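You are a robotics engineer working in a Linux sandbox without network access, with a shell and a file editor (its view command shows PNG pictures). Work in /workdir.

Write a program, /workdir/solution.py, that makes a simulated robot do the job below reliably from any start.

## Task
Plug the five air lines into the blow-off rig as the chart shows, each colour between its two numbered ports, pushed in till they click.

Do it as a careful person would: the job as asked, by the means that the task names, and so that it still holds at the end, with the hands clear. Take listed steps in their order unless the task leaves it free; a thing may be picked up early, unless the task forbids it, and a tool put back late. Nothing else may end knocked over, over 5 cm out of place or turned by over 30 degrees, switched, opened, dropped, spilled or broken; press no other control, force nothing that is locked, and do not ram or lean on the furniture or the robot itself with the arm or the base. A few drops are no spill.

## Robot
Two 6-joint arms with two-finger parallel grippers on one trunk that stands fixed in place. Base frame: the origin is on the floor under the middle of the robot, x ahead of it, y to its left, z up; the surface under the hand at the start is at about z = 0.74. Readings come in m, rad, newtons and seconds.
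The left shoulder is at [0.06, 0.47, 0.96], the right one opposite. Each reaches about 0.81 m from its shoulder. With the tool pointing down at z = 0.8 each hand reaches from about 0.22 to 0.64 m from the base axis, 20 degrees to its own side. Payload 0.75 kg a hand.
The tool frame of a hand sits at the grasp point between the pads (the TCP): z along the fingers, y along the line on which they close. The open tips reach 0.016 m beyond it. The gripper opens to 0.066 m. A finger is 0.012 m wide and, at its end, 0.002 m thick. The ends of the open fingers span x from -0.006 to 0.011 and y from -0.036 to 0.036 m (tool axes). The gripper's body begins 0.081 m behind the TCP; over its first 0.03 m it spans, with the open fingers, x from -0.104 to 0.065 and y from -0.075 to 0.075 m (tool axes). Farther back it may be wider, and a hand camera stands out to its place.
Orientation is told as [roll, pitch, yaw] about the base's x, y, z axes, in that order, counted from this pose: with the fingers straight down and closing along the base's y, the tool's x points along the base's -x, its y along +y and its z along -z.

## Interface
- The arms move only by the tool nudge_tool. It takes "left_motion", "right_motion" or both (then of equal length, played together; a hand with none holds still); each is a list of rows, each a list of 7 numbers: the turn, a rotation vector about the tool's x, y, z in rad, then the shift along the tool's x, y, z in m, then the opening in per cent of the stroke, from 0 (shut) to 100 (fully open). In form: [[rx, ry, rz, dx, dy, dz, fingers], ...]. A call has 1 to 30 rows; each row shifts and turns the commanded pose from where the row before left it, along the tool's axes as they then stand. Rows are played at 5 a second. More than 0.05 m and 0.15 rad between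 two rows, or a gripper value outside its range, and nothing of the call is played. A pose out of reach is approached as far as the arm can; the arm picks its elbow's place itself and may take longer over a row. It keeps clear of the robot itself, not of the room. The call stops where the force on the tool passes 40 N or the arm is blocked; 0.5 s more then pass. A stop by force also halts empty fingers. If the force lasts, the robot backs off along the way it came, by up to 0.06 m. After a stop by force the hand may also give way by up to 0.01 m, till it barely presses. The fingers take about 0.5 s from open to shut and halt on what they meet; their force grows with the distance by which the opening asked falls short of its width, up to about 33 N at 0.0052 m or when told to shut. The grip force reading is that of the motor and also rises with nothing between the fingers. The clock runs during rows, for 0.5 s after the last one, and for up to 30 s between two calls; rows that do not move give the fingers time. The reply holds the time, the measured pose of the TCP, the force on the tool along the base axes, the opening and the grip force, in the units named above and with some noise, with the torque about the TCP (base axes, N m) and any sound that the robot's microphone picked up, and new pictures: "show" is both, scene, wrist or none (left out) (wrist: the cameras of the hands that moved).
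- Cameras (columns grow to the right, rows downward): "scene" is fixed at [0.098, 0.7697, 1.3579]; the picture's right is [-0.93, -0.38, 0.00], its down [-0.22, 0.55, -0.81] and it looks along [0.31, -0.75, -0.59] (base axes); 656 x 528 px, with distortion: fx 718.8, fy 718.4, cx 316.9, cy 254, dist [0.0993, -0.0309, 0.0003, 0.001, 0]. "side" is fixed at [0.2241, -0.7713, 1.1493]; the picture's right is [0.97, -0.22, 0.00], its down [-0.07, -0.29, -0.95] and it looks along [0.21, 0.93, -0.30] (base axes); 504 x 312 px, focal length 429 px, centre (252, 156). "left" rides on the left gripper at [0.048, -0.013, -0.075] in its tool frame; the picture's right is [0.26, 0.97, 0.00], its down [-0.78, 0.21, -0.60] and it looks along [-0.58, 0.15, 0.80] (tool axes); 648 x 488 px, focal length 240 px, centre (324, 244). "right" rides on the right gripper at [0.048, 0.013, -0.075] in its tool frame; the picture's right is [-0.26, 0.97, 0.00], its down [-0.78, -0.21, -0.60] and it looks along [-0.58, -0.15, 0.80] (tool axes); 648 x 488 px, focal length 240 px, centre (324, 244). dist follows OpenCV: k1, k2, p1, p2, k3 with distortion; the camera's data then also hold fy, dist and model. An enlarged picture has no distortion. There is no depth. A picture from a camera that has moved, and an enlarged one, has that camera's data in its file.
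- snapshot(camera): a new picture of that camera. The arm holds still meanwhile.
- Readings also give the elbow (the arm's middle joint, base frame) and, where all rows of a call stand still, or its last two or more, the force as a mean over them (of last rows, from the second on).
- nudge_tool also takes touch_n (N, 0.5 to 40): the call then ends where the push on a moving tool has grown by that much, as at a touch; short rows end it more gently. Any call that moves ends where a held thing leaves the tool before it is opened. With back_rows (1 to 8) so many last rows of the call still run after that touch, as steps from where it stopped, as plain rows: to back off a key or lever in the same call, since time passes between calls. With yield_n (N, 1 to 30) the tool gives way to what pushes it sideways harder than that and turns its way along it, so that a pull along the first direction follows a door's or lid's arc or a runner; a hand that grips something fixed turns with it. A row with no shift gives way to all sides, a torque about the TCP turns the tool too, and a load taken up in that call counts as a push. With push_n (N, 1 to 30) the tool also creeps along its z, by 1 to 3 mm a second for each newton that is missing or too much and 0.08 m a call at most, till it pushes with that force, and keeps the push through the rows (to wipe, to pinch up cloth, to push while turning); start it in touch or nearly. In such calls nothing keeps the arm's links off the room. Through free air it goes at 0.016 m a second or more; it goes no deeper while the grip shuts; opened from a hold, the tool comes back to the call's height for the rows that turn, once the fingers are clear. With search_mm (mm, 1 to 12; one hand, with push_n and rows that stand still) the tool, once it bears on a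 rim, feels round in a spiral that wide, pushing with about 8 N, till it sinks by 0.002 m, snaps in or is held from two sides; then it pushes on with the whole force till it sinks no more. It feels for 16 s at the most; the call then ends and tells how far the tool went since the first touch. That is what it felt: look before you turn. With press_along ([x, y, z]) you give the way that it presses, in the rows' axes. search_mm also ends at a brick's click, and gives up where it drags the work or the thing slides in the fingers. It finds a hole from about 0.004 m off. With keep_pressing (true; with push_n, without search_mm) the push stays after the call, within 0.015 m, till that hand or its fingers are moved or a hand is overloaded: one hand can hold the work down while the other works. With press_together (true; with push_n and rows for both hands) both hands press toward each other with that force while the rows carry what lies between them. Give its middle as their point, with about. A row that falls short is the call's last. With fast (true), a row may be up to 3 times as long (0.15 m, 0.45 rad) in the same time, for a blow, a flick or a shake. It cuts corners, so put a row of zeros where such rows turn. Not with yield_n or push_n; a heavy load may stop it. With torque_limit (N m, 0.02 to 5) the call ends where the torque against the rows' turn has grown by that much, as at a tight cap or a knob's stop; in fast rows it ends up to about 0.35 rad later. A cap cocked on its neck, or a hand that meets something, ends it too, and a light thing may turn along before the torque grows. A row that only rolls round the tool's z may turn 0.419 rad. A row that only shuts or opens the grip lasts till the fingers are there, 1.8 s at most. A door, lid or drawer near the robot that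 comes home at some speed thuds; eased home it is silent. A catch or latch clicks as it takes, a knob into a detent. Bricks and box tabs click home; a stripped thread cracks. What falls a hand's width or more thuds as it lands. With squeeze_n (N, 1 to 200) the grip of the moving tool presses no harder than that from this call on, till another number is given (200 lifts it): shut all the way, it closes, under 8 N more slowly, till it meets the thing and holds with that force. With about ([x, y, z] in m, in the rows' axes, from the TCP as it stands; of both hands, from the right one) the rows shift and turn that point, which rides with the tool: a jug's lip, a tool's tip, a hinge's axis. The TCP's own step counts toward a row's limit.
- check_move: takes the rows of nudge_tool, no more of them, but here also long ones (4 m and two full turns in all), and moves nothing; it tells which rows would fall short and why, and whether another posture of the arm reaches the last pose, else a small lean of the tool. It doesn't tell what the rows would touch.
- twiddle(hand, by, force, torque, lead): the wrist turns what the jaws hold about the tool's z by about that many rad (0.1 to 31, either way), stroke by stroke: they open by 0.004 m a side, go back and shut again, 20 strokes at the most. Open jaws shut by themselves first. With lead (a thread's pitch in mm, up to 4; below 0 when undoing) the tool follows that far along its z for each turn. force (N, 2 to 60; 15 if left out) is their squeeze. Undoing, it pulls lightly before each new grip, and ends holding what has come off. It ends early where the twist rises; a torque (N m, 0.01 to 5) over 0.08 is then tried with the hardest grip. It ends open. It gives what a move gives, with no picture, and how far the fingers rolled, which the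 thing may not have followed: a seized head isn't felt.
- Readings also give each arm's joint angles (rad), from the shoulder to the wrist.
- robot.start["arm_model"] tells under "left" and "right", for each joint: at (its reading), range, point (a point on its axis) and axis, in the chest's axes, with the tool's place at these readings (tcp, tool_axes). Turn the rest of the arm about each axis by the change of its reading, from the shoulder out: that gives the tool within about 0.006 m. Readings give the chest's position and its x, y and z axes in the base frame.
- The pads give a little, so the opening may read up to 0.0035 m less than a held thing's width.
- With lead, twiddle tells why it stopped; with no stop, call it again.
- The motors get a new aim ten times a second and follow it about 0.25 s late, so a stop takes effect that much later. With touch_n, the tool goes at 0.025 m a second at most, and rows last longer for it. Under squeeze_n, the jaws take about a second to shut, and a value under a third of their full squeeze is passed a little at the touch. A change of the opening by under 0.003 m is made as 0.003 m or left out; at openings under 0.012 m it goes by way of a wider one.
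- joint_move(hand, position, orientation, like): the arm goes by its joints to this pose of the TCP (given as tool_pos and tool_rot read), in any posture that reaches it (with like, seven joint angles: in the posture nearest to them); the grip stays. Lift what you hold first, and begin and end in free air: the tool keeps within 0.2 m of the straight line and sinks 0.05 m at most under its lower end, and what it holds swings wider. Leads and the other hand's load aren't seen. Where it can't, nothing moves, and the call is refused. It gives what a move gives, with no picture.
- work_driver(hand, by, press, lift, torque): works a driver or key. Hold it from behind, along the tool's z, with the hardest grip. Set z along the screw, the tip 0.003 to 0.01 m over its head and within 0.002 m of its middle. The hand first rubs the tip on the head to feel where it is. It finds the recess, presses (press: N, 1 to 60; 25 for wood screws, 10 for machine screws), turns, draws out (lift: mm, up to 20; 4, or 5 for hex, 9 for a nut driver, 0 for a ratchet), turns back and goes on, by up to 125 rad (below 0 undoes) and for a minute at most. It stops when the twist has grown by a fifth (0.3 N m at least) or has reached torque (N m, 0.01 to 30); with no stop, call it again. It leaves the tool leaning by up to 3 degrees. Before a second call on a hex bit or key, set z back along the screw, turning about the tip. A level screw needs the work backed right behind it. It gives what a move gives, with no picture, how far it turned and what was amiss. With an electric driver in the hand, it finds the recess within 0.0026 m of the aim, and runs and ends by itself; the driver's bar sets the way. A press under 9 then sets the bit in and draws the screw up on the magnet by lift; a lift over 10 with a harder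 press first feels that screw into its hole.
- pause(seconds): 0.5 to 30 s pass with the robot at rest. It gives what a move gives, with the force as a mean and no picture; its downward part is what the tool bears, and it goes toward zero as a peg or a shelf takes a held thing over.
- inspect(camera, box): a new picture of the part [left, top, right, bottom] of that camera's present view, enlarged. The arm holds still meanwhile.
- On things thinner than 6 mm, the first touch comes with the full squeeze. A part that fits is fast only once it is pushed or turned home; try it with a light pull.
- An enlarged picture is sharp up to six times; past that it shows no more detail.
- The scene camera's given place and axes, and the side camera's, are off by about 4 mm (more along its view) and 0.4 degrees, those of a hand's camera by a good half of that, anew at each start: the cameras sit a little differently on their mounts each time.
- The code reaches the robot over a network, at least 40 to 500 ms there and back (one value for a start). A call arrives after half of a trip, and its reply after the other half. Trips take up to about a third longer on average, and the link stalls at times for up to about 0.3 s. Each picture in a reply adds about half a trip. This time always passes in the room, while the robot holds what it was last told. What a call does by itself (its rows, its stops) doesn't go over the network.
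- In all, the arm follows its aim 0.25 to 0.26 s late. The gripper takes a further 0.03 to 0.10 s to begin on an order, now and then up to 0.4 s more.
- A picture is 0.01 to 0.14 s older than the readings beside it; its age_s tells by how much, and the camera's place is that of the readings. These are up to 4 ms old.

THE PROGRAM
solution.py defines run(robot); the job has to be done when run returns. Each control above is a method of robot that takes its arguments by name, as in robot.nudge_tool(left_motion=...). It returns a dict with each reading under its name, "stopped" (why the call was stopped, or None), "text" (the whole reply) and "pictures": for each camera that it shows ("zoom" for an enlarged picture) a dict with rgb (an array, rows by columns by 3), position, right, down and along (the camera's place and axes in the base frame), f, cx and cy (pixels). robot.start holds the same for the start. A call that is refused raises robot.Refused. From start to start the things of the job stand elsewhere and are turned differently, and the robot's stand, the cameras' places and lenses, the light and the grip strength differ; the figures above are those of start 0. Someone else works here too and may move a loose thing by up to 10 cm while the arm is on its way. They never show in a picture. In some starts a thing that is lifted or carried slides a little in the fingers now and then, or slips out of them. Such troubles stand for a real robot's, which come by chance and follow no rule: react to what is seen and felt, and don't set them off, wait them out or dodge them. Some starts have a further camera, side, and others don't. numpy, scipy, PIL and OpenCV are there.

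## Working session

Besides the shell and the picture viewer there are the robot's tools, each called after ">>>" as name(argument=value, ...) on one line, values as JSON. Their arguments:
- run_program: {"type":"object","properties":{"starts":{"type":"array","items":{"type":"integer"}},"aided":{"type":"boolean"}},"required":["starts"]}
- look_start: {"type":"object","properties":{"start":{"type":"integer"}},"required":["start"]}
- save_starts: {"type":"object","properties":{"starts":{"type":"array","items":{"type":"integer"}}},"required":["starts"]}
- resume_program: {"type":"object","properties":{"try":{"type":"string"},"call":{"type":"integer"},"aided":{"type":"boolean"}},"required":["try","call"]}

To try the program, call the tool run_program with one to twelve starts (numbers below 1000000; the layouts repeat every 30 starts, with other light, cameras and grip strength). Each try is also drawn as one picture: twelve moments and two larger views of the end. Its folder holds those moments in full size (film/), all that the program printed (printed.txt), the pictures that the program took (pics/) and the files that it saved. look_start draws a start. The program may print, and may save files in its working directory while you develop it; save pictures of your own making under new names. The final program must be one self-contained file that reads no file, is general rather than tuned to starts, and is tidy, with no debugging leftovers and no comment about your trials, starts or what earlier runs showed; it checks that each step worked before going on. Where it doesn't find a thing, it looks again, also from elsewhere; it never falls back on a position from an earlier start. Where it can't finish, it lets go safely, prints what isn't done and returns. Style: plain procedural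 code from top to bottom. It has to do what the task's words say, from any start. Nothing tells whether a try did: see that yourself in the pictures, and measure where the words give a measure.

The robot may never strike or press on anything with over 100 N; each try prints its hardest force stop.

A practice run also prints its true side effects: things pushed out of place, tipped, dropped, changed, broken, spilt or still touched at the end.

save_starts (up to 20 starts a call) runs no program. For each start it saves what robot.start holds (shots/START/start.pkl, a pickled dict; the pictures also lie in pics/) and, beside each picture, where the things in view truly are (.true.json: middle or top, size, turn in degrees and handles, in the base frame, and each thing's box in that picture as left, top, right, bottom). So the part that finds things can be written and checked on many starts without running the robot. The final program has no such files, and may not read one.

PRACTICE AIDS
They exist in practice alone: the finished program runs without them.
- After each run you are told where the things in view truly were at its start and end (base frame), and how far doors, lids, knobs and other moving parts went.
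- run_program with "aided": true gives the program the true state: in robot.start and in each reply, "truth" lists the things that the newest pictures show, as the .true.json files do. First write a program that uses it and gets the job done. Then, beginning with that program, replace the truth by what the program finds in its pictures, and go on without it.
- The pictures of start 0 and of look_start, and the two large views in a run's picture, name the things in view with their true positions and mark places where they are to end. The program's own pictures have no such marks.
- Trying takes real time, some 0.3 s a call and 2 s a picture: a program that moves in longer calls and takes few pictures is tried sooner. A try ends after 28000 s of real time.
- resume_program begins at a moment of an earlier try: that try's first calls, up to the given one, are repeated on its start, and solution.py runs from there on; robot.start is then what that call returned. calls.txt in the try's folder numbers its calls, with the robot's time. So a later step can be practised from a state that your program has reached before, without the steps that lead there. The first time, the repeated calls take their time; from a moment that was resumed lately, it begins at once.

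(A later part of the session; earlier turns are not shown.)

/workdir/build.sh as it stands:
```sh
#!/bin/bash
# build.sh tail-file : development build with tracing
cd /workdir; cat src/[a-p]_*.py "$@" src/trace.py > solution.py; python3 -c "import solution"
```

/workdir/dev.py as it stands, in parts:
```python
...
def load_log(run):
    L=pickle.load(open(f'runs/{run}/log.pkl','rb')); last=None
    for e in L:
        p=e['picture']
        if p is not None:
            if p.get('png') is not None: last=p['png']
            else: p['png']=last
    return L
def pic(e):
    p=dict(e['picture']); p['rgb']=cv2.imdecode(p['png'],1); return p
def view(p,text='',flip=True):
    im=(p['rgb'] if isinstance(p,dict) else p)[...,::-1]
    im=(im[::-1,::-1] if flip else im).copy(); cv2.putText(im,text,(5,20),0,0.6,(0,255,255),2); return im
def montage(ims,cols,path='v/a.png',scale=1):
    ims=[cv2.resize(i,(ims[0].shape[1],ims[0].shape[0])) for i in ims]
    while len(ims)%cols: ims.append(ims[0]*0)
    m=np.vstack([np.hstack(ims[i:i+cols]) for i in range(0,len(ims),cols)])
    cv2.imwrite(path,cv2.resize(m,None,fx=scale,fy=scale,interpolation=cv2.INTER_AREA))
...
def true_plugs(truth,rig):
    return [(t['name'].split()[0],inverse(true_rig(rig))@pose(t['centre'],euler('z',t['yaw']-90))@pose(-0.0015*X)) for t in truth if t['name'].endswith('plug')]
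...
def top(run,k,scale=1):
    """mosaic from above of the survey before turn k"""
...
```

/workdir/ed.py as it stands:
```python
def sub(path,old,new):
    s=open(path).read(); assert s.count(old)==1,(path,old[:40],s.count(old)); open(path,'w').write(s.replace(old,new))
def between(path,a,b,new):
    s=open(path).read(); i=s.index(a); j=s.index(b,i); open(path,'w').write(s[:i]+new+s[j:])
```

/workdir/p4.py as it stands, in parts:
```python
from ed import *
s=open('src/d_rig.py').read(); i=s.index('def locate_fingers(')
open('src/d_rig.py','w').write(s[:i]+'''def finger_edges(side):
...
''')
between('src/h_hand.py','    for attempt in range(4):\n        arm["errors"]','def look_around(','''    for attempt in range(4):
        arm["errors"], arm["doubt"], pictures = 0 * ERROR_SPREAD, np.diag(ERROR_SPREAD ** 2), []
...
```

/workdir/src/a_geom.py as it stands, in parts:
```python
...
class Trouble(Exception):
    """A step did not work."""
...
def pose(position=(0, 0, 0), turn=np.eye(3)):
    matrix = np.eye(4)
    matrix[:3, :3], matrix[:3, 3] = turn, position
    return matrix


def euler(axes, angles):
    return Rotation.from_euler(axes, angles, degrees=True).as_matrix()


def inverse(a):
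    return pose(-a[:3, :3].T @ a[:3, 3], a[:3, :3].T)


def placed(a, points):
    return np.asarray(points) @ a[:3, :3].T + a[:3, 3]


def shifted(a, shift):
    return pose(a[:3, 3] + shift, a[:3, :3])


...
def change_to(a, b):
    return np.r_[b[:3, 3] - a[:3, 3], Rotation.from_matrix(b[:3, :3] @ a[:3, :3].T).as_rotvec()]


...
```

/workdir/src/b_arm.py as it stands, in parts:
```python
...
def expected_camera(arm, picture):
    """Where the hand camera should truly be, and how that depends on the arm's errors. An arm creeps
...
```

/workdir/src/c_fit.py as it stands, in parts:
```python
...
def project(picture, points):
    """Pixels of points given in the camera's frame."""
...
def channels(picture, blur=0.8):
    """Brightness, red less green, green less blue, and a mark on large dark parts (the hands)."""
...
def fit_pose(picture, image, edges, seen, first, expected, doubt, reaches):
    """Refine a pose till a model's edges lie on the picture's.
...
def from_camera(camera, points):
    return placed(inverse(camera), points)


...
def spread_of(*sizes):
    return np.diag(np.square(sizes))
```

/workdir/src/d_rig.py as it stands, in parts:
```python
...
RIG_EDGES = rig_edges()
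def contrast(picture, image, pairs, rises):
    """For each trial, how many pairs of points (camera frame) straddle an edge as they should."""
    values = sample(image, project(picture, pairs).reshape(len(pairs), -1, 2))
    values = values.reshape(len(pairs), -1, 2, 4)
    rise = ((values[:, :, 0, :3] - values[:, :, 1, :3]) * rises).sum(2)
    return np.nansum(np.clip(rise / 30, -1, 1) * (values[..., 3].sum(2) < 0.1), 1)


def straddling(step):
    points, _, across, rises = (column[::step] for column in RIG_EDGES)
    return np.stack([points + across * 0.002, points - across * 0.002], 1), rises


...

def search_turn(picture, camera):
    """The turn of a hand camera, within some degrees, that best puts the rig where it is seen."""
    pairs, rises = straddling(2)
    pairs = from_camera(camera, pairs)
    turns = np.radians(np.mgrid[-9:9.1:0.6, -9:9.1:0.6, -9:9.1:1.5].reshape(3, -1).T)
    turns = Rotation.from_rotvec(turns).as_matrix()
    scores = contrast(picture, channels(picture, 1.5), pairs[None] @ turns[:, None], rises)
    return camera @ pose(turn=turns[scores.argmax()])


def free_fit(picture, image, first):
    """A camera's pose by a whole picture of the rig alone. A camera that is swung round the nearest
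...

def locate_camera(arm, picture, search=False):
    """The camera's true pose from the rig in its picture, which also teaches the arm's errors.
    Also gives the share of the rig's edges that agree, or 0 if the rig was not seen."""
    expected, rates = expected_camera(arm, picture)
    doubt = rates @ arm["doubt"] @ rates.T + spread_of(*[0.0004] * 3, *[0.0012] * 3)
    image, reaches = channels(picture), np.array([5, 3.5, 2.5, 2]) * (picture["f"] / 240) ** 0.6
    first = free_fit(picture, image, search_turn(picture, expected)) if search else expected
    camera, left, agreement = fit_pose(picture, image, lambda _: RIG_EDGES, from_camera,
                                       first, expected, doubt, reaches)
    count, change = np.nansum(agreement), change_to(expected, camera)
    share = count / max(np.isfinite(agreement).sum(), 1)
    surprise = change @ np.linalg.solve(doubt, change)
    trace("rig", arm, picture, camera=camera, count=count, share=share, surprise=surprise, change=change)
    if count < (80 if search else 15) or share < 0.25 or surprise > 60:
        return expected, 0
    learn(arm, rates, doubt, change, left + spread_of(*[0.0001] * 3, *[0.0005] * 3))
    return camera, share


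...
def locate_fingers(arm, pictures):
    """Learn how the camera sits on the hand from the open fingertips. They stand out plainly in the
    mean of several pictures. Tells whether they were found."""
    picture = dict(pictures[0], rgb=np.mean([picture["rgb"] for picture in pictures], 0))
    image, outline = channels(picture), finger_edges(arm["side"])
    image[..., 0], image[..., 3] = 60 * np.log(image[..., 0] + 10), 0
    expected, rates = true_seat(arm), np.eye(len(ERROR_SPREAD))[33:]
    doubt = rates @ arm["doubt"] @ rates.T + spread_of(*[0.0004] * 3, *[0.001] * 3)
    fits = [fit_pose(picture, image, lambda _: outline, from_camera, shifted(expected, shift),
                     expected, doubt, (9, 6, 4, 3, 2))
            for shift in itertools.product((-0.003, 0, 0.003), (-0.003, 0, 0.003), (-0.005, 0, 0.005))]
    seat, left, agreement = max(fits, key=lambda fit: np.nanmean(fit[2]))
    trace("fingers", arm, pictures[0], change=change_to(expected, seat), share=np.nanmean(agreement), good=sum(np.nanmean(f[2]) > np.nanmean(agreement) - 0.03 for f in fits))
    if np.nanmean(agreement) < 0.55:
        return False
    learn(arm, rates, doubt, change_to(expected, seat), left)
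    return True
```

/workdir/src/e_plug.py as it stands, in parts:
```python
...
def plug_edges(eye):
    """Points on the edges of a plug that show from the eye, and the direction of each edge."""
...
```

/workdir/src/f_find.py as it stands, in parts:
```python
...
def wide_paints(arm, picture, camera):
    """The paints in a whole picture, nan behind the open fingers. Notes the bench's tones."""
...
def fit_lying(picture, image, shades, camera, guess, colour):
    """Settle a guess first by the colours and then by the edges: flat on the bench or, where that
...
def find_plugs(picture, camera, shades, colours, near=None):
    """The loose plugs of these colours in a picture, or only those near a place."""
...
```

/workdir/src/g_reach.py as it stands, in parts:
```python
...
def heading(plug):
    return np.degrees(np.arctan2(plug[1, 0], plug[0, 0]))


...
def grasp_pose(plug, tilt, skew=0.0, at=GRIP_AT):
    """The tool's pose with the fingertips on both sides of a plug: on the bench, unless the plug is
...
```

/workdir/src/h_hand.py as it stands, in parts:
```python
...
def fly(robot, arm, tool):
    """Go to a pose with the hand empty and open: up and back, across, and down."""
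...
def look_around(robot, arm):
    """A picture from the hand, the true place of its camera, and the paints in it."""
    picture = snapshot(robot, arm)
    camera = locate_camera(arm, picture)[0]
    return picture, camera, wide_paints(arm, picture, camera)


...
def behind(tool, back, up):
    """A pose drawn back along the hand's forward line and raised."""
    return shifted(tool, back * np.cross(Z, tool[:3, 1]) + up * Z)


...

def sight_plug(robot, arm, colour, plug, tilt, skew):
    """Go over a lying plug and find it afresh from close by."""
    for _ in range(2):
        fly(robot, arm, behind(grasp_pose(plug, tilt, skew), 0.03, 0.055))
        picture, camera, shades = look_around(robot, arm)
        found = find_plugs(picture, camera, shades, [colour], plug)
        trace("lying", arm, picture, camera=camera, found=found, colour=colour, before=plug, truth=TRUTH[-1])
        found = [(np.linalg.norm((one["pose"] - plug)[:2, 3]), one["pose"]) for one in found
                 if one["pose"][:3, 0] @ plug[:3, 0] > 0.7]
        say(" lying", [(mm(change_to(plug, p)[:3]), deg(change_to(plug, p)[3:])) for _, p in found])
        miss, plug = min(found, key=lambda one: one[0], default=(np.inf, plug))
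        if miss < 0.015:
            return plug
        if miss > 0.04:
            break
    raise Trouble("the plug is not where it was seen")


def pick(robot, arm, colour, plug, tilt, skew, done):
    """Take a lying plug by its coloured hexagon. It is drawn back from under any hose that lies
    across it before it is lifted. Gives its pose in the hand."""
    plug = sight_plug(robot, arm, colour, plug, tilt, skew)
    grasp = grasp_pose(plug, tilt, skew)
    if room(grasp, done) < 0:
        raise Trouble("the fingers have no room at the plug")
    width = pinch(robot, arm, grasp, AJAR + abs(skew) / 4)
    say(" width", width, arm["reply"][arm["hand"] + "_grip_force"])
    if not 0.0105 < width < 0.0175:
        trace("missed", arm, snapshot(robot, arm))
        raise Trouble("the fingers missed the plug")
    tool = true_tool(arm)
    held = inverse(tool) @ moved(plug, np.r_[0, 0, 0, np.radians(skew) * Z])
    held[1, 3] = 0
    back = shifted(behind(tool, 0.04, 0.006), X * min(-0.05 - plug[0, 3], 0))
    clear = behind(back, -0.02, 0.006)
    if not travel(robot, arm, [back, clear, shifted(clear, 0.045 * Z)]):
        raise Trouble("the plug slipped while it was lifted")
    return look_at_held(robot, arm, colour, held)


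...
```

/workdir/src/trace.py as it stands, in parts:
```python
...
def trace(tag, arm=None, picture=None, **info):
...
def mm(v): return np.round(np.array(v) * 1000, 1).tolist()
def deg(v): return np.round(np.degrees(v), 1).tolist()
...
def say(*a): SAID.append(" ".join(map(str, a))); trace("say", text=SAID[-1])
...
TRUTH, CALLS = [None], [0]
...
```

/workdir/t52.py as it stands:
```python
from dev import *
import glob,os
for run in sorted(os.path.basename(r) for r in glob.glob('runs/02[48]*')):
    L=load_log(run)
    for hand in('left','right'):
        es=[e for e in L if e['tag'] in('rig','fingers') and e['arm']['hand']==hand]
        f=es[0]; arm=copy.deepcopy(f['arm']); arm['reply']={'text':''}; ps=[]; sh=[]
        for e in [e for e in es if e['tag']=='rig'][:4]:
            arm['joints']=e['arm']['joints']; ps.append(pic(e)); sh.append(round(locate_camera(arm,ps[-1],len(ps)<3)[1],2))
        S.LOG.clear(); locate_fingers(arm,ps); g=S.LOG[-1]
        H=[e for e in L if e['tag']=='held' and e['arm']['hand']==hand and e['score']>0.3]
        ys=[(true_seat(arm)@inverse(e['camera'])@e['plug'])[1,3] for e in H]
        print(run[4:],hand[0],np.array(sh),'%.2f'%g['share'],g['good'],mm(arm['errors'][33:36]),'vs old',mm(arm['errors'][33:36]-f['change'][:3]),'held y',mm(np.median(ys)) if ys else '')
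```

```bash
cd /workdir && cat > t53.py <<'E'
from dev import *
import glob,os,time
def cands(picture,camera,n):
    pairs, rises = straddling(2)
    pairs = from_camera(camera, pairs)
    grid=np.mgrid[-9:9.1:0.6, -9:9.1:0.6, -9:9.1:1.5].reshape(3, -1).T
    turns = Rotation.from_rotvec(np.radians(grid)).as_matrix()
    scores = contrast(picture, channels(picture, 1.5), pairs[None] @ turns[:, None], rises)
    out=[]
    for _ in range(n):
        i=scores.argmax(); out.append((scores[i],grid[i],camera @ pose(turn=turns[i]))); scores[np.linalg.norm(grid-grid[i],axis=1)<3]=-99
    return out
for run in sorted(os.path.basename(r) for r in glob.glob('runs/02[48]*')):
    L=load_log(run)
    for hand in('left','right'):
        es=[e for e in L if e['tag'] in('rig','fingers') and e['arm']['hand']==hand]
        arm=copy.deepcopy(es[0]['arm']); e=es[1]; p=pic(e); img=channels(p)
        exp=expected_camera(arm,p)[0]; out=''
        for s,g,c in cands(p,exp,4):
            cam=free_fit(p,img,c); n=np.nansum(fit_pose(p,img,lambda _:RIG_EDGES,from_camera,cam,cam,spread_of(*[0.02]*3,*[0.1]*3),(2,))[2])
            out+=' | %d %s ->%d'%(s,g.round(0).astype(int),n)
        print(run[4:],hand[0],out)
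E
python3 t53.py
```

```text
start15 l  | 59 [-2  4 -2] ->172 | 42 [-1  3  2] ->172 | 34 [-1  4 -4] ->172 | 32 [-2  4  4] ->172
start15 r  | 68 [-1 -1 -2] ->131 | 46 [ 2 -2  2] ->185 | 30 [1 4 0] ->78 | 29 [-4  1 -4] ->184
start18 l  | 85 [-1 -2  2] ->294 | 50 [-3  5  2] ->175 | 42 [-2  1  2] ->294 | 38 [-1 -3  4] ->294
start18 r  | 124 [ 0  4 -4] ->311 | 53 [-1  4 -8] ->311 | 44 [-2 -3 -6] ->91 | 43 [-3 -6 -6] ->130
start21 l  | 69 [-1  2 -4] ->286 | 69 [-2  4 -3] ->286 | 62 [ 3 -8 -4] ->168 | 59 [-1  2 -2] ->286
start21 r  | 93 [0 1 0] ->286 | 59 [ 3 -1  3] ->286 | 43 [2 5 2] ->135 | 35 [3 9 2] ->114
start24 l  | 66 [ 1 -4  2] ->268 | 51 [-2  6  2] ->158 | 40 [ 2 -4 -2] ->268 | 40 [ 1 -4  4] ->269
start24 r  | 79 [2 1 0] ->286 | 44 [ 4 -1  3] ->286 | 43 [ 1 -2  0] ->287 | 42 [3 5 2] ->109
start5 l  | 91 [ 2  0 -2] ->209 | 51 [ 2  0 -4] ->209 | 51 [2 0 2] ->209 | 41 [2 0 4] ->209
start5 r  | 68 [ 1  2 -2] ->193 | 46 [-2  2 -4] ->193 | 38 [3 1 0] ->193 | 33 [ 1  7 -3] ->87
start6 l  | 101 [1 2 2] ->259 | 60 [ 5 -7  0] ->140 | 59 [1 2 4] ->259 | 47 [ 1  2 -2] ->259
start6 r  | 68 [2 2 0] ->271 | 46 [5 1 3] ->271 | 43 [4 8 0] ->107 | 32 [ 2  1 -3] ->271
start1 l  | 98 [-1  7 -2] ->245 | 64 [ 2 -3 -3] ->154 | 52 [-1  7  2] ->245 | 50 [-2  7 -4] ->245
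start1 r  | 72 [ 1 -2  2] ->215 | 38 [-2 -2 -2] ->215 | 36 [ 3 -4  3] ->215 | 34 [2 2 2] ->93
start10 l  | 88 [ 2 -4 -2] ->323 | 52 [-2  7  0] ->201 | 45 [ 1 -4  2] ->323 | 34 [ 2 -3 -6] ->324
start10 r  | 90 [-1  7 -6] ->296 | 54 [-1  7 -9] ->296 | 49 [-4 -3 -8] ->154 | 46 [-5 -8 -9] ->96
start12 l  | 87 [-4  6 -2] ->283 | 69 [ 1 -4 -3] ->169 | 50 [ 2 -8 -4] ->139 | 48 [-3  5 -4] ->283
start12 r  | 77 [ 0  4 -2] ->265 | 48 [2 2 0] ->265 | 47 [ 1  8 -2] ->113 | 39 [-3  4 -4] ->266
start19 l  | 87 [-1 -2  3] ->212 | 46 [-1 -2  0] ->211 | 38 [-4  8  4] ->96 | 38 [ 0 -2  8] ->211
start19 r  | 66 [ 0  4 -3] ->197 | 37 [ 1  9 -3] ->86 | 36 [-2  4 -6] ->197 | 35 [4 2 0] ->196
start25 l  | 106 [-2  1  4] ->258 | 55 [ 1 -8  3] ->167 | 45 [0 2 2] ->257 | 43 [ 0 -5  3] ->111
start25 r  | 72 [-1  2 -2] ->251 | 47 [-4 -8 -3] ->132 | 43 [-2 -1 -2] ->126 | 42 [-1  2 -4] ->251
start4 l  | 86 [ 1  4 -2] ->290 | 69 [ 4 -5 -2] ->168 | 69 [1 5 2] ->290 | 49 [ 1  4 -4] ->290
start4 r  | 111 [ 1  6 -3] ->284 | 51 [ 4  5 -2] ->285 | 49 [-2  7 -6] ->284 | 45 [ 2  9 -3] ->285
start7 l  | 107 [-1 -1  3] ->212 | 56 [-1 -1  6] ->212 | 49 [-1 -1  0] ->212 | 47 [-4  8  4] ->128
start7 r  | 74 [ 0 -2  0] ->191 | 40 [ 3 -4  3] ->191 | 35 [1 3 0] ->97 | 34 [3 7 2] ->88
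start9 l  | 71 [ 2  3 -4] ->316 | 63 [ 5 -7 -4] ->173 | 47 [ 2  2 -2] ->316 | 45 [ 3  0 -4] ->147
start9 r  | 89 [-1  1 -6] ->282 | 49 [-1  5 -6] ->151 | 48 [ 0  8 -6] ->123 | 45 [-3 -3 -8] ->146
```

```bash
cd /workdir && cat > p5.py <<'E'
from ed import *
between('src/d_rig.py','def search_turn(','def locate_camera(','''def likely_turns(picture, camera):
    """A hand camera's pose after each of the few turns that best put the rig where it is seen."""
    pairs, rises = straddling(2)
    angles = np.mgrid[-10:10.1:0.7, -10:10.1:0.7, -9:9.1:1.5].reshape(3, -1).T
    turns = Rotation.from_rotvec(np.radians(angles)).as_matrix()
    scores = contrast(picture, channels(picture, 1.5), from_camera(camera, pairs)[None] @ turns[:, None], rises)
    poses = []
    for _ in range(6):
        poses.append(camera @ pose(turn=turns[scores.argmax()]))
        scores[np.linalg.norm(angles - angles[scores.argmax()], axis=1) < 3] = -np.inf
    return poses


def search_camera(picture, image, expected):
    """A camera's pose by a whole picture of the rig alone. A camera that is swung round the nearest
    ports sees them much the same, so such swings are tried as long as they help."""
    def fit(guess):
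        camera, _, agreement = fit_pose(picture, image, lambda _: RIG_EDGES, from_camera, guess, guess,
                                        spread_of(*[0.02] * 3, *[0.1] * 3), (8, 6, 4, 3, 2, 2))
        return np.nansum(agreement), camera

    count, camera, guesses = -np.inf, expected, likely_turns(picture, expected)
    while True:
        best = max(map(fit, guesses), key=lambda one: one[0])
        if best[0] < count + 3:
            return camera
        count, camera = best
        pivot = pose(camera[1, 3] * Y)
        guesses = [pivot @ pose(turn=euler("yz", angles)) @ inverse(pivot) @ camera
                   for angles in ((0, 2), (0, -2), (0, 5), (0, -5), (3, 0), (-3, 0))]


''')
sub('src/d_rig.py','free_fit(picture, image, search_turn(picture, expected))','search_camera(picture, image, expected)')
sub('src/d_rig.py','''shifted(expected, shift),
                     expected, doubt, (9, 6, 4, 3, 2))
            for shift in itertools.product((-0.003, 0, 0.003), (-0.003, 0, 0.003), (-0.005, 0, 0.005))]''','''shifted(expected, shift),
                     expected, doubt, (12, 9, 6, 4, 3, 2))
            for shift in itertools.product((-0.002, 0.002), (-0.002, 0.002), (-0.005, 0, 0.005))]''')
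E
python3 p5.py; ./build.sh; time python3 t52.py | cut -c1-72
```

```text
start15 l [0.91 0.82 0.9  0.88] 0.77 12 [-0.3, 1.2, -1.5] vs old [-0.1, 
start15 r [0.58 0.56 0.   0.  ] 0.81 12 [-0.6, 0.7, 1.4] vs old [0.2, -0
start18 l [0.94 0.88 0.87 0.88] 0.74 12 [-1.4, -0.6, 1.7] vs old [0.3, -
start18 r [0.95 0.91 0.85 0.79] 0.81 12 [0.1, 2.5, -2.4] vs old [0.1, -0
start21 l [0.95 0.92 0.87 0.85] 0.77 12 [-1.4, 1.2, -0.3] vs old [-0.2, 
start21 r [0.94 0.85 0.84 0.81] 0.79 12 [1.8, 1.3, -0.6] vs old [-0.2, -
start24 l [0.87 0.82 0.77 0.7 ] 0.72 12 [2.7, 2.1, -1.2] vs old [0.4, -0
start24 r [0.93 0.9  0.84 0.83] 0.73 12 [-1.2, 0.4, 2.6] vs old [-0.0, -
start5 l [0.95 0.84 0.89 0.86] 0.73 12 [-1.6, 0.8, 1.2] vs old [-0.2, 0.
start5 r [0.95 0.89 0.87 0.87] 0.77 12 [1.1, -0.5, -1.3] vs old [0.0, 0.
start6 l [0.9  0.81 0.74 0.61] 0.75 12 [2.1, 2.4, 0.4] vs old [-0.2, 0.5
start6 r [0.85 0.74 0.67 0.74] 0.76 12 [1.6, 0.3, -0.4] vs old [0.2, -0.
start1 l [0.9  0.85 0.8  0.8 ] 0.76 12 [-2.1, 0.6, 0.8] vs old [0.3, 0.3
start1 r [0.91 0.83 0.84 0.81] 0.79 12 [1.1, -0.3, -0.5] vs old [-0.1, 0
start10 l [0.94 0.93 0.88 0.78] 0.79 12 [0.2, -0.8, -4.9] vs old [-0.1, 
start10 r [0.93 0.94 0.83 0.84] 0.76 12 [-1.3, 0.9, -2.2] vs old [0.0, -
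start12 l [0.94 0.86 0.75 0.86] 0.80 12 [-1.2, 0.8, -1.3] vs old [-0.3, 
start12 r [0.91 0.79 0.72 0.76] 0.79 12 [1.0, 1.1, -1.6] vs old [-0.2, -
start19 l [0.8  0.69 0.78 0.83] 0.79 12 [-0.1, 0.8, 0.3] vs old [-0.2, 0
start19 r [0.89 0.86 0.79 0.86] 0.70 12 [0.5, 0.3, 4.3] vs old [-0.0, 0.
start25 l [0.9  0.88 0.79 0.83] 0.78 12 [1.2, 1.5, -1.8] vs old [-0.4, 0
start25 r [0.87 0.89 0.69 0.74] 0.71 12 [-4.5, -0.6, 2.7] vs old [-1.3, 
start4 l [0.96 0.92 0.86 0.86] 0.78 12 [3.6, 0.0, -4.0] vs old [-0.1, 0.
start4 r [0.94 0.88 0.87 0.81] 0.79 12 [3.0, 3.2, -3.7] vs old [1.6, 2.0
start7 l [0.83 0.83 0.72 0.82] 0.70 12 [-2.5, 1.8, 0.6] vs old [0.2, -0.
start7 r [0.82 0.88 0.87 0.84] 0.71 12 [-2.4, -1.2, 1.5] vs old [-0.1, -
start9 l [0.96 0.93 0.81 0.69] 0.77 12 [1.9, -1.7, -6.2] vs old [2.7, -2
start9 r [0.94 0.87 0.78 0.84] 0.71 12 [-1.7, -1.8, 1.3] vs old [-0.1, -
real	0m59.535s
user	0m52.440s
sys	0m10.390s
```

```bash
cd /workdir && grep -A3 -E "^== (7|8|9|12|13) " runs/028_start7/say.txt | cut -c1-200 | grep -v "^ {" ; cat > t54.py <<'E'
from dev import *
T=turns(load_log('028_start7')); ims=[]
for k in (7,12):
    e=[e for e in T[k] if e['tag']=='lying'][0]; p=pic(e); im=p['rgb'].copy()
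    for plug,c in [(e['before'],(255,0,255))]+[(f['pose'],(0,255,255)) for f in e['found']]:
        for u in project(p,placed(inverse(e['camera'])@plug,plug_edges(from_camera(plug,e['camera'][:3,3]))[0])): cv2.circle(im,(int(u[0]),int(u[1])),1,c,-1)
    ims.append(view(im,str(k))); print([(round(f['score'],2),mm(f['pose'][:3,3]),int(heading(f['pose']))) for f in e['found']])
montage(ims,2,scale=1.5)
montage([top('028_start7',k) for k in (6,7,12,14,15,16,17,18)],2,'v/b.png')
E
python3 t54.py
```

```text
== 7 yellow 9 left lay 20 0 [-73.0, 37.6, -32.4] -60 to [-150.0, -64.0, -38] cost 0.6 t 586.5 call 407
 lying []
TROUBLE 7 9 the plug is not where it was seen
== 8 yellow 9 left lay 20 0 [-72.7, 34.9, -32.3] -60 to [-150.0, -64.0, -38] cost 0.7 t 702.1 call 417
 lying []
TROUBLE 8 9 the plug is not where it was seen
== 9 yellow 9 left lay 20 0 [-73.3, 34.1, -32.1] -61 to [-150.0, -64.0, -38] cost 0.6 t 729.7 call 427
 lying []
TROUBLE 9 9 the plug is not where it was seen
--
== 12 yellow 9 left lay 20 0 [-73.9, 36.0, -32.2] -60 to [-150.0, -32.0, -37] cost 1.5 t 758.8 call 539
 lying []
TROUBLE 12 9 the plug is not where it was seen
== 13 yellow 9 left lay 20 0 [-72.5, 35.3, -32.5] -59 to [-150.0, -48.0, -38] cost 1.6 t 945.5 call 549
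 lying []
TROUBLE 13 9 the plug is not where it was seen
[(np.float64(0.26), [-87.8, 60.3, -12.5], 126)]
[(np.float64(0.22), [-84.7, 55.8, -22.5], 129)]
```

View /workdir/v/a.png

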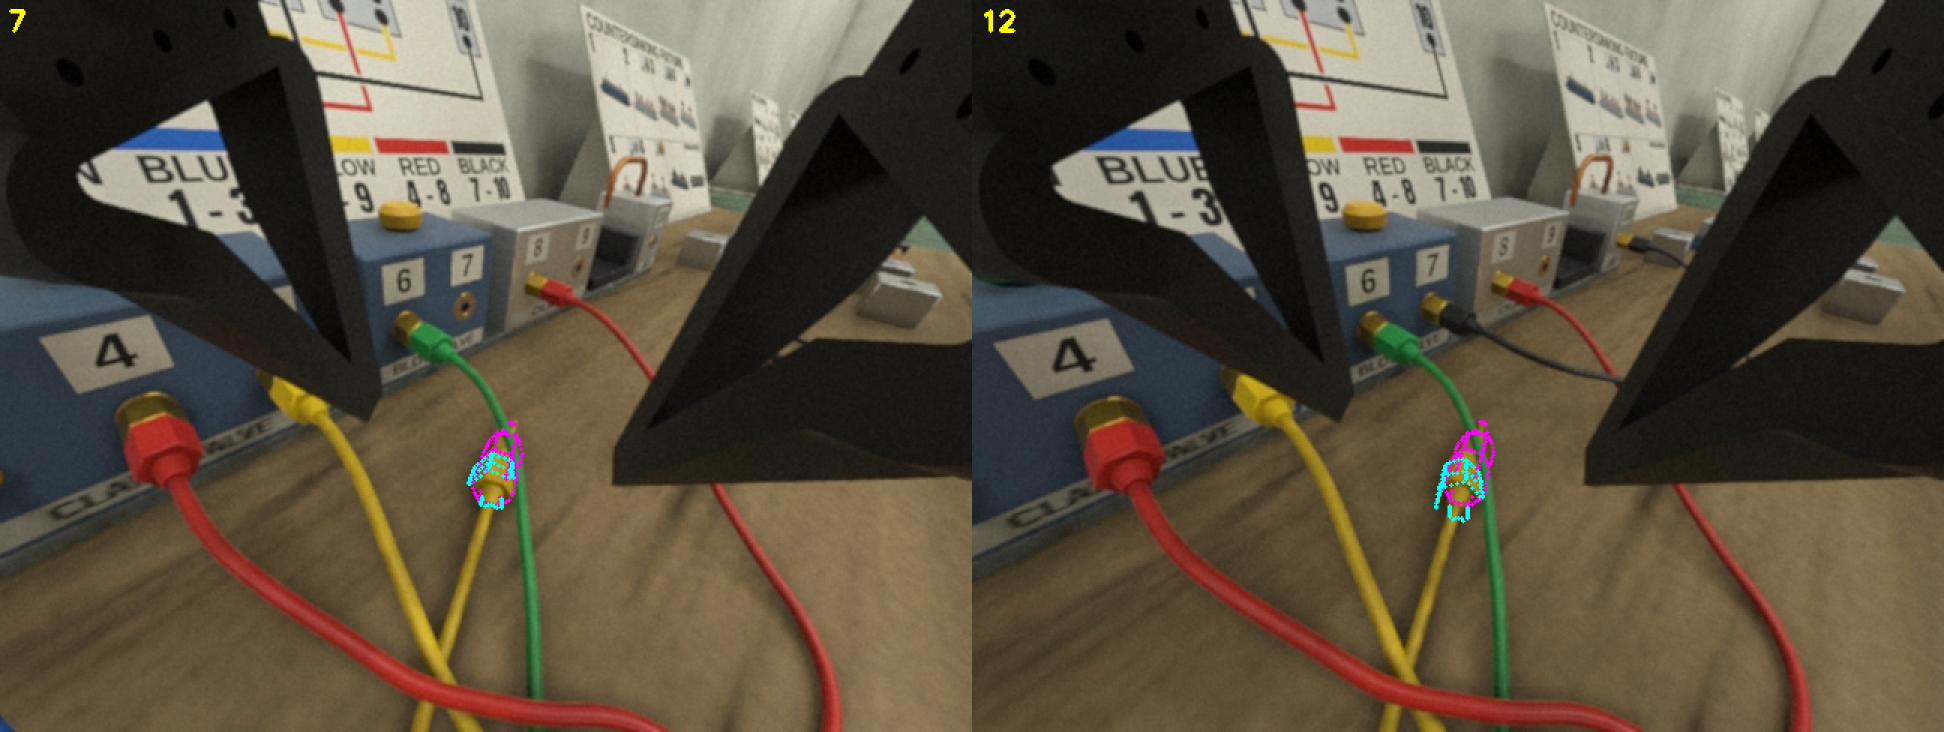

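View /workdir/v/b.png

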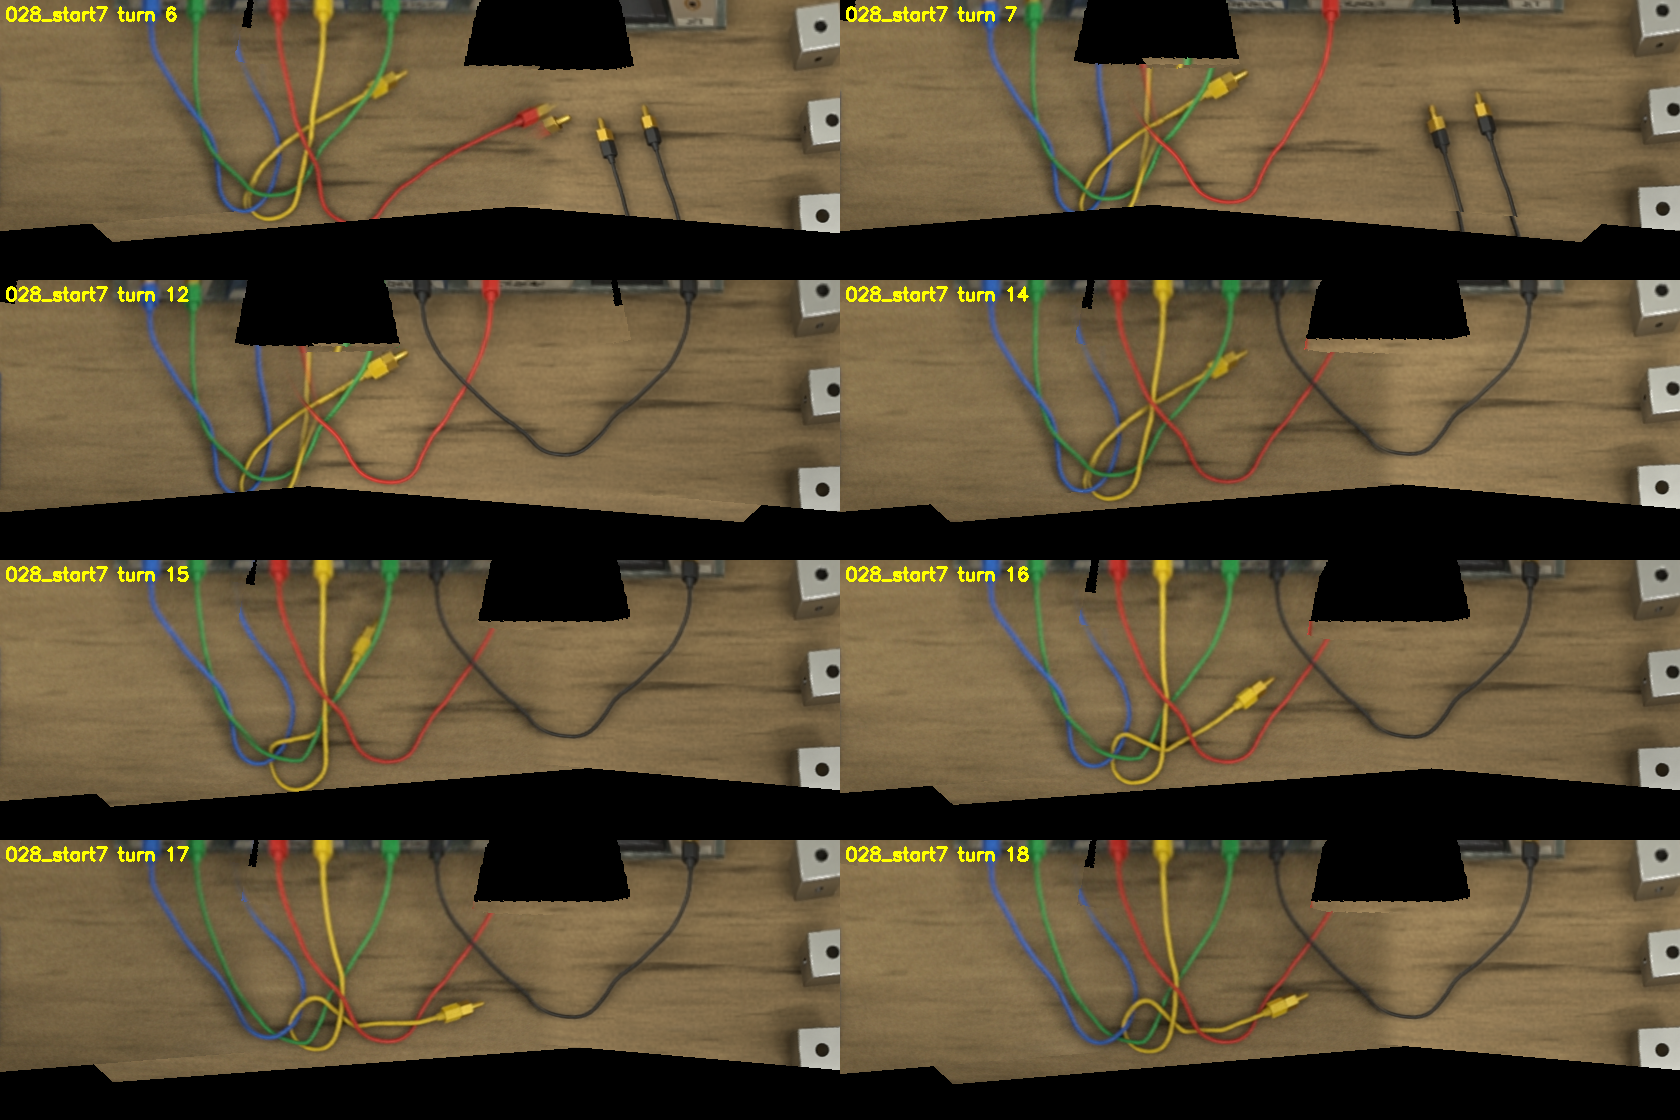

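```bash
cd /workdir && cat > t55.py <<'E'
from dev import *
import glob,os
L=load_log('024_start15'); es=[e for e in L if e['tag'] in('rig','fingers') and e['arm']['hand']=='right']
arm=copy.deepcopy(es[0]['arm']); p=pic(es[1]); img=channels(p); exp=expected_camera(arm,p)[0]
for g in likely_turns(p,exp):
    cam,_,ag=fit_pose(p,img,lambda _:RIG_EDGES,from_camera,g,g,spread_of(*[0.02]*3,*[0.1]*3),(8,6,4,3,2,2))
    print(deg(change_to(exp,g)[3:]),int(np.nansum(ag)),mm(change_to(exp,cam)[:3]),deg(change_to(exp,cam)[3:]))
cam=search_camera(p,img,exp); print(mm(change_to(exp,cam)[:3]),deg(change_to(exp,cam)[3:]),'old',mm(change_to(exp,es[1]['camera'])[:3]),deg(change_to(exp,es[1]['camera'])[3:]))
for run in sorted(os.path.basename(r) for r in glob.glob('runs/02[48]*')):
    for e in load_log(run):
        if e['tag']!='lying': continue
        ok=[f for f in e['found'] if f['pose'][:3,0]@e['before'][:3,0]>0.7 and np.linalg.norm((f['pose']-e['before'])[:2,3])<0.015]
        if ok and ok[0]['score']>0.3: continue
        p=pic(e); arm=dict(e['arm']); sh=wide_paints(arm,p,e['camera'])
        s,pl=fit_lying(p,channels(p),sh,e['camera'],e['before'],e['colour'])
        tr=min(true_plugs(e['truth'],[x for x in load_log(run) if x['tag']=='base'][0]['rig']),key=lambda t:np.linalg.norm((t[1]-e['before'])[:2,3]))[1]
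        print(run,e['colour'],[round(f['score'],2) for f in ok],'seeded %.2f'%s,mm(change_to(tr,pl)[:3]),int(heading(pl)-heading(tr)),'survey',mm(change_to(tr,e['before'])[:3]))
E
python3 t55.py
```

```text
[-1.9, -0.4, -0.5] 131 [-8.6, 2.7, -5.0] [-1.6, -2.2, -1.5]
[1.3, 2.2, -1.5] 95 [-2.0, -1.6, -5.5] [0.4, -0.1, -0.9]
[-4.9, -3.9, 0.9] 77 [8.6, 2.6, 12.0] [-2.5, 2.1, 0.2]
[0.1, -1.6, 4.7] 78 [-13.6, 6.5, -18.5] [0.9, -5.5, 2.8]
[4.3, 5.6, -2.9] 57 [-7.9, -5.7, -22.3] [3.2, -2.3, -1.2]
[-3.8, -0.1, -5.2] 73 [16.2, -15.8, 12.9] [-2.2, 4.7, -2.1]
[-8.6, 2.7, -5.0] [-1.6, -2.2, -1.5] old [9.3, 0.5, -2.5] [-0.4, 0.6, 0.5]
028_start10 green [np.float64(0.22)] seeded 0.15 [0.8, -1.6, -2.4] -2 survey [-0.5, -10.4, -0.3]
028_start10 green [np.float64(0.25)] seeded 0.18 [2.1, -0.4, -0.5] 1 survey [1.7, -10.8, -1.1]
028_start10 red [] seeded 0.04 [2.4, -6.5, -0.8] -14 survey [5.3, -16.0, -0.5]
028_start12 red [] seeded 0.00 [-6.7, -1.6, -0.5] -14 survey [-10.8, -12.2, -0.4]
028_start19 red [] seeded 0.00 [-9.2, -3.3, -0.5] -2 survey [-10.8, -17.6, -0.5]
028_start19 black [] seeded 0.00 [-4.7, -1.9, -1.3] -19 survey [-8.9, -12.4, -0.5]
028_start25 blue [] seeded 0.36 [1.8, -0.4, 0.3] -1 survey [0.3, -20.0, -1.1]
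028_start7 yellow [] seeded 0.52 [-2.1, 8.5, 6.7] -1 survey [0.3, 22.2, -0.6]
028_start7 red [] seeded 0.00 [-5.4, -2.0, -0.6] -18 survey [-10.3, -10.7, -0.5]
028_start7 yellow [] seeded 0.21 [-4.5, 11.0, 0.4] 5 survey [2.3, 1.3, -0.1]
028_start7 yellow [] seeded 0.21 [-2.9, 9.5, -0.3] 5 survey [2.5, -1.4, -0.0]
028_start7 yellow [] seeded 0.17 [-2.3, 12.1, 0.9] 0 survey [2.0, -2.2, 0.2]
028_start7 yellow [] seeded 0.22 [-3.8, 10.3, 0.0] 6 survey [1.3, -0.4, 0.1]
028_start7 yellow [] seeded 0.20 [-3.5, 10.7, -0.3] 5 survey [2.8, -1.1, -0.2]
```

```bash
cd /workdir && cat > p6.py <<'E'
from ed import *
sub('src/d_rig.py','''    """A camera's pose by a whole picture of the rig alone. A camera that is swung round the nearest
    ports sees them much the same, so such swings are tried as long as they help."""''','''    """A camera's pose by a whole picture of the rig alone. A camera that is swung round the nearest
    ports or drawn back from them sees them much the same, so that is tried as long as it helps."""''')
sub('src/d_rig.py','''(3, 0), (-3, 0))]
''','''(3, 0), (-3, 0))]
        guesses += [shifted(camera, part * (camera - pivot)[:3, 3]) for part in (-0.1, -0.05, 0.05, 0.1)]
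''')
between('src/h_hand.py','def sight_plug(','def pick(','''def sight_plug(robot, arm, colour, plug, tilt, skew):
    """Go over a lying plug and find it afresh from close by: from behind, or else from its sides."""
    inward = -np.copysign(1, heading(plug))
    views = [(0.055, skew), (0.085, 35 * inward), (0.085, -25 * inward)]
    for _ in range(4):
        height, turn = views[0]
        fly(robot, arm, behind(grasp_pose(plug, tilt, turn), 0.03, height))
        picture, camera, shades = look_around(robot, arm)
        found = find_plugs(picture, camera, shades, [colour], plug)
        trace("lying", arm, picture, camera=camera, found=found, colour=colour, before=plug, truth=TRUTH[-1])
        found = [(np.linalg.norm((one["pose"] - plug)[:2, 3]), one["pose"]) for one in found
                 if one["pose"][:3, 0] @ plug[:3, 0] > 0.7]
        say(" lying", [(mm(change_to(plug, p)[:3]), deg(change_to(plug, p)[3:])) for _, p in found])
        miss, seen = min(found, key=lambda one: one[0], default=(np.inf, plug))
        if miss < 0.015:
            return seen
        if miss < 0.04:
            plug = seen
        else:
            views.pop(0)
        if not views:
            break
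    raise Trouble("the plug is not where it was seen")


''')
E
python3 p6.py; ./build.sh; python3 t52.py | cut -c1-42 | paste - - ; cat > t56.py <<'E'
from dev import *
L=load_log('028_start1'); n=0; ims=[]
for e in L:
    if e['tag']=='say' and e['text'].startswith('== '): n+=1
    if e['tag']=='survey' and n==2: print([(f['colour'],round(float(f['score']),2),mm(f['pose'][:2,3])) for f in e['found'] if f['colour']=='green' or f['score']<0.4]); ims.append(view(pic(e)))
print([(c,mm(p[:3,3]),int(heading(p))) for c,p in true_plugs(e['truth'] if 'truth' in e else [x for x in L if x['tag']=='survey'][8]['truth'],[x for x in L if x['tag']=='base'][0]['rig'])])
montage(ims[:6],3)
E
python3 t56.py
```

```text
start15 l [0.91 0.82 0.9  0.88] 0.77 12 [-	start15 r [0.58 0.56 0.   0.  ] 0.81 12 [-
start18 l [0.94 0.88 0.87 0.88] 0.74 12 [-	start18 r [0.95 0.91 0.85 0.79] 0.81 12 [0
start21 l [0.95 0.92 0.87 0.85] 0.77 12 [-	start21 r [0.94 0.85 0.84 0.81] 0.79 12 [1
start24 l [0.87 0.82 0.77 0.7 ] 0.72 12 [2	start24 r [0.93 0.9  0.84 0.83] 0.73 12 [-
start5 l [0.95 0.84 0.89 0.86] 0.73 12 [-1	start5 r [0.95 0.89 0.87 0.87] 0.77 12 [1.
start6 l [0.9  0.81 0.74 0.61] 0.75 12 [2.	start6 r [0.85 0.74 0.67 0.74] 0.76 12 [1.
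start1 l [0.9  0.85 0.8  0.8 ] 0.76 12 [-2	start1 r [0.91 0.83 0.84 0.81] 0.79 12 [1.
start10 l [0.94 0.93 0.88 0.78] 0.79 12 [0	start10 r [0.93 0.94 0.83 0.84] 0.76 12 [-
start12 l [0.94 0.86 0.75 0.86] 0.80 12 [-	start12 r [0.91 0.79 0.72 0.76] 0.79 12 [1
start19 l [0.8  0.69 0.78 0.83] 0.79 12 [-	start19 r [0.89 0.86 0.79 0.86] 0.70 12 [0
start25 l [0.9  0.88 0.79 0.83] 0.78 12 [1	start25 r [0.87 0.89 0.69 0.74] 0.71 12 [-
start4 l [0.96 0.92 0.86 0.86] 0.78 12 [3.	start4 r [0.94 0.88 0.87 0.81] 0.79 12 [3.
start7 l [0.83 0.83 0.72 0.82] 0.70 12 [-2	start7 r [0.82 0.88 0.87 0.84] 0.71 12 [-2
start9 l [0.96 0.93 0.81 0.69] 0.77 12 [1.	start9 r [0.94 0.87 0.78 0.84] 0.71 12 [-1
[('green', 0.53, [-27.0, 238.5]), ('red', 0.31, [-69.8, -73.4]), ('yellow', 0.23, [-47.5, 101.6]), ('blue', 0.23, [-70.4, 101.5]), ('yellow', 0.19, [-15.7, 94.7])]
[('green', 0.66, [-27.0, 238.7]), ('yellow', 0.35, [-66.3, -21.9]), ('blue', 0.34, [-59.7, 111.2]), ('yellow', 0.29, [-61.9, -106.4]), ('blue', 0.19, [-74.0, 71.3])]
[('yellow', 0.34, [-54.7, -36.2]), ('black', 0.26, [-49.3, -177.2]), ('yellow', 0.25, [-71.4, -99.1]), ('blue', 0.24, [-73.6, 60.9])]
[]
[]
[('green', 0.57, [-25.3, 239.8]), ('yellow', 0.28, [-66.2, 98.0])]
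[('green', 0.46, [-25.9, 239.5]), ('blue', 0.32, [-59.9, 111.6])]
[]
[]
[('blue', 0.38, [-74.9, 65.5]), ('red', 0.32, [-65.4, -75.1]), ('yellow', 0.24, [-52.7, 100.1]), ('yellow', 0.17, [-125.3, 94.1])]
[('green', 0.54, [-24.8, 238.9])]
[('green', [-26.9, 242.5, -32.3], -19), ('green', [-42.9, 197.5, -32.3], -19), ('blue', [-60.9, 111.5, -32.3], -18), ('blue', [-75.9, 65.5, -32.3], -18), ('yellow', [-14.0, 92.0, 0.7], 0), ('yellow', [-54.0, -30.6, -32.3], -13), ('red', [-67.0, -74.9, -32.3], -4), ('red', [-70.0, -122.9, -32.3], -4), ('black', [-51.0, -175.3, -32.3], 12), ('black', [-41.0, -222.3, -32.3], 12)]
```

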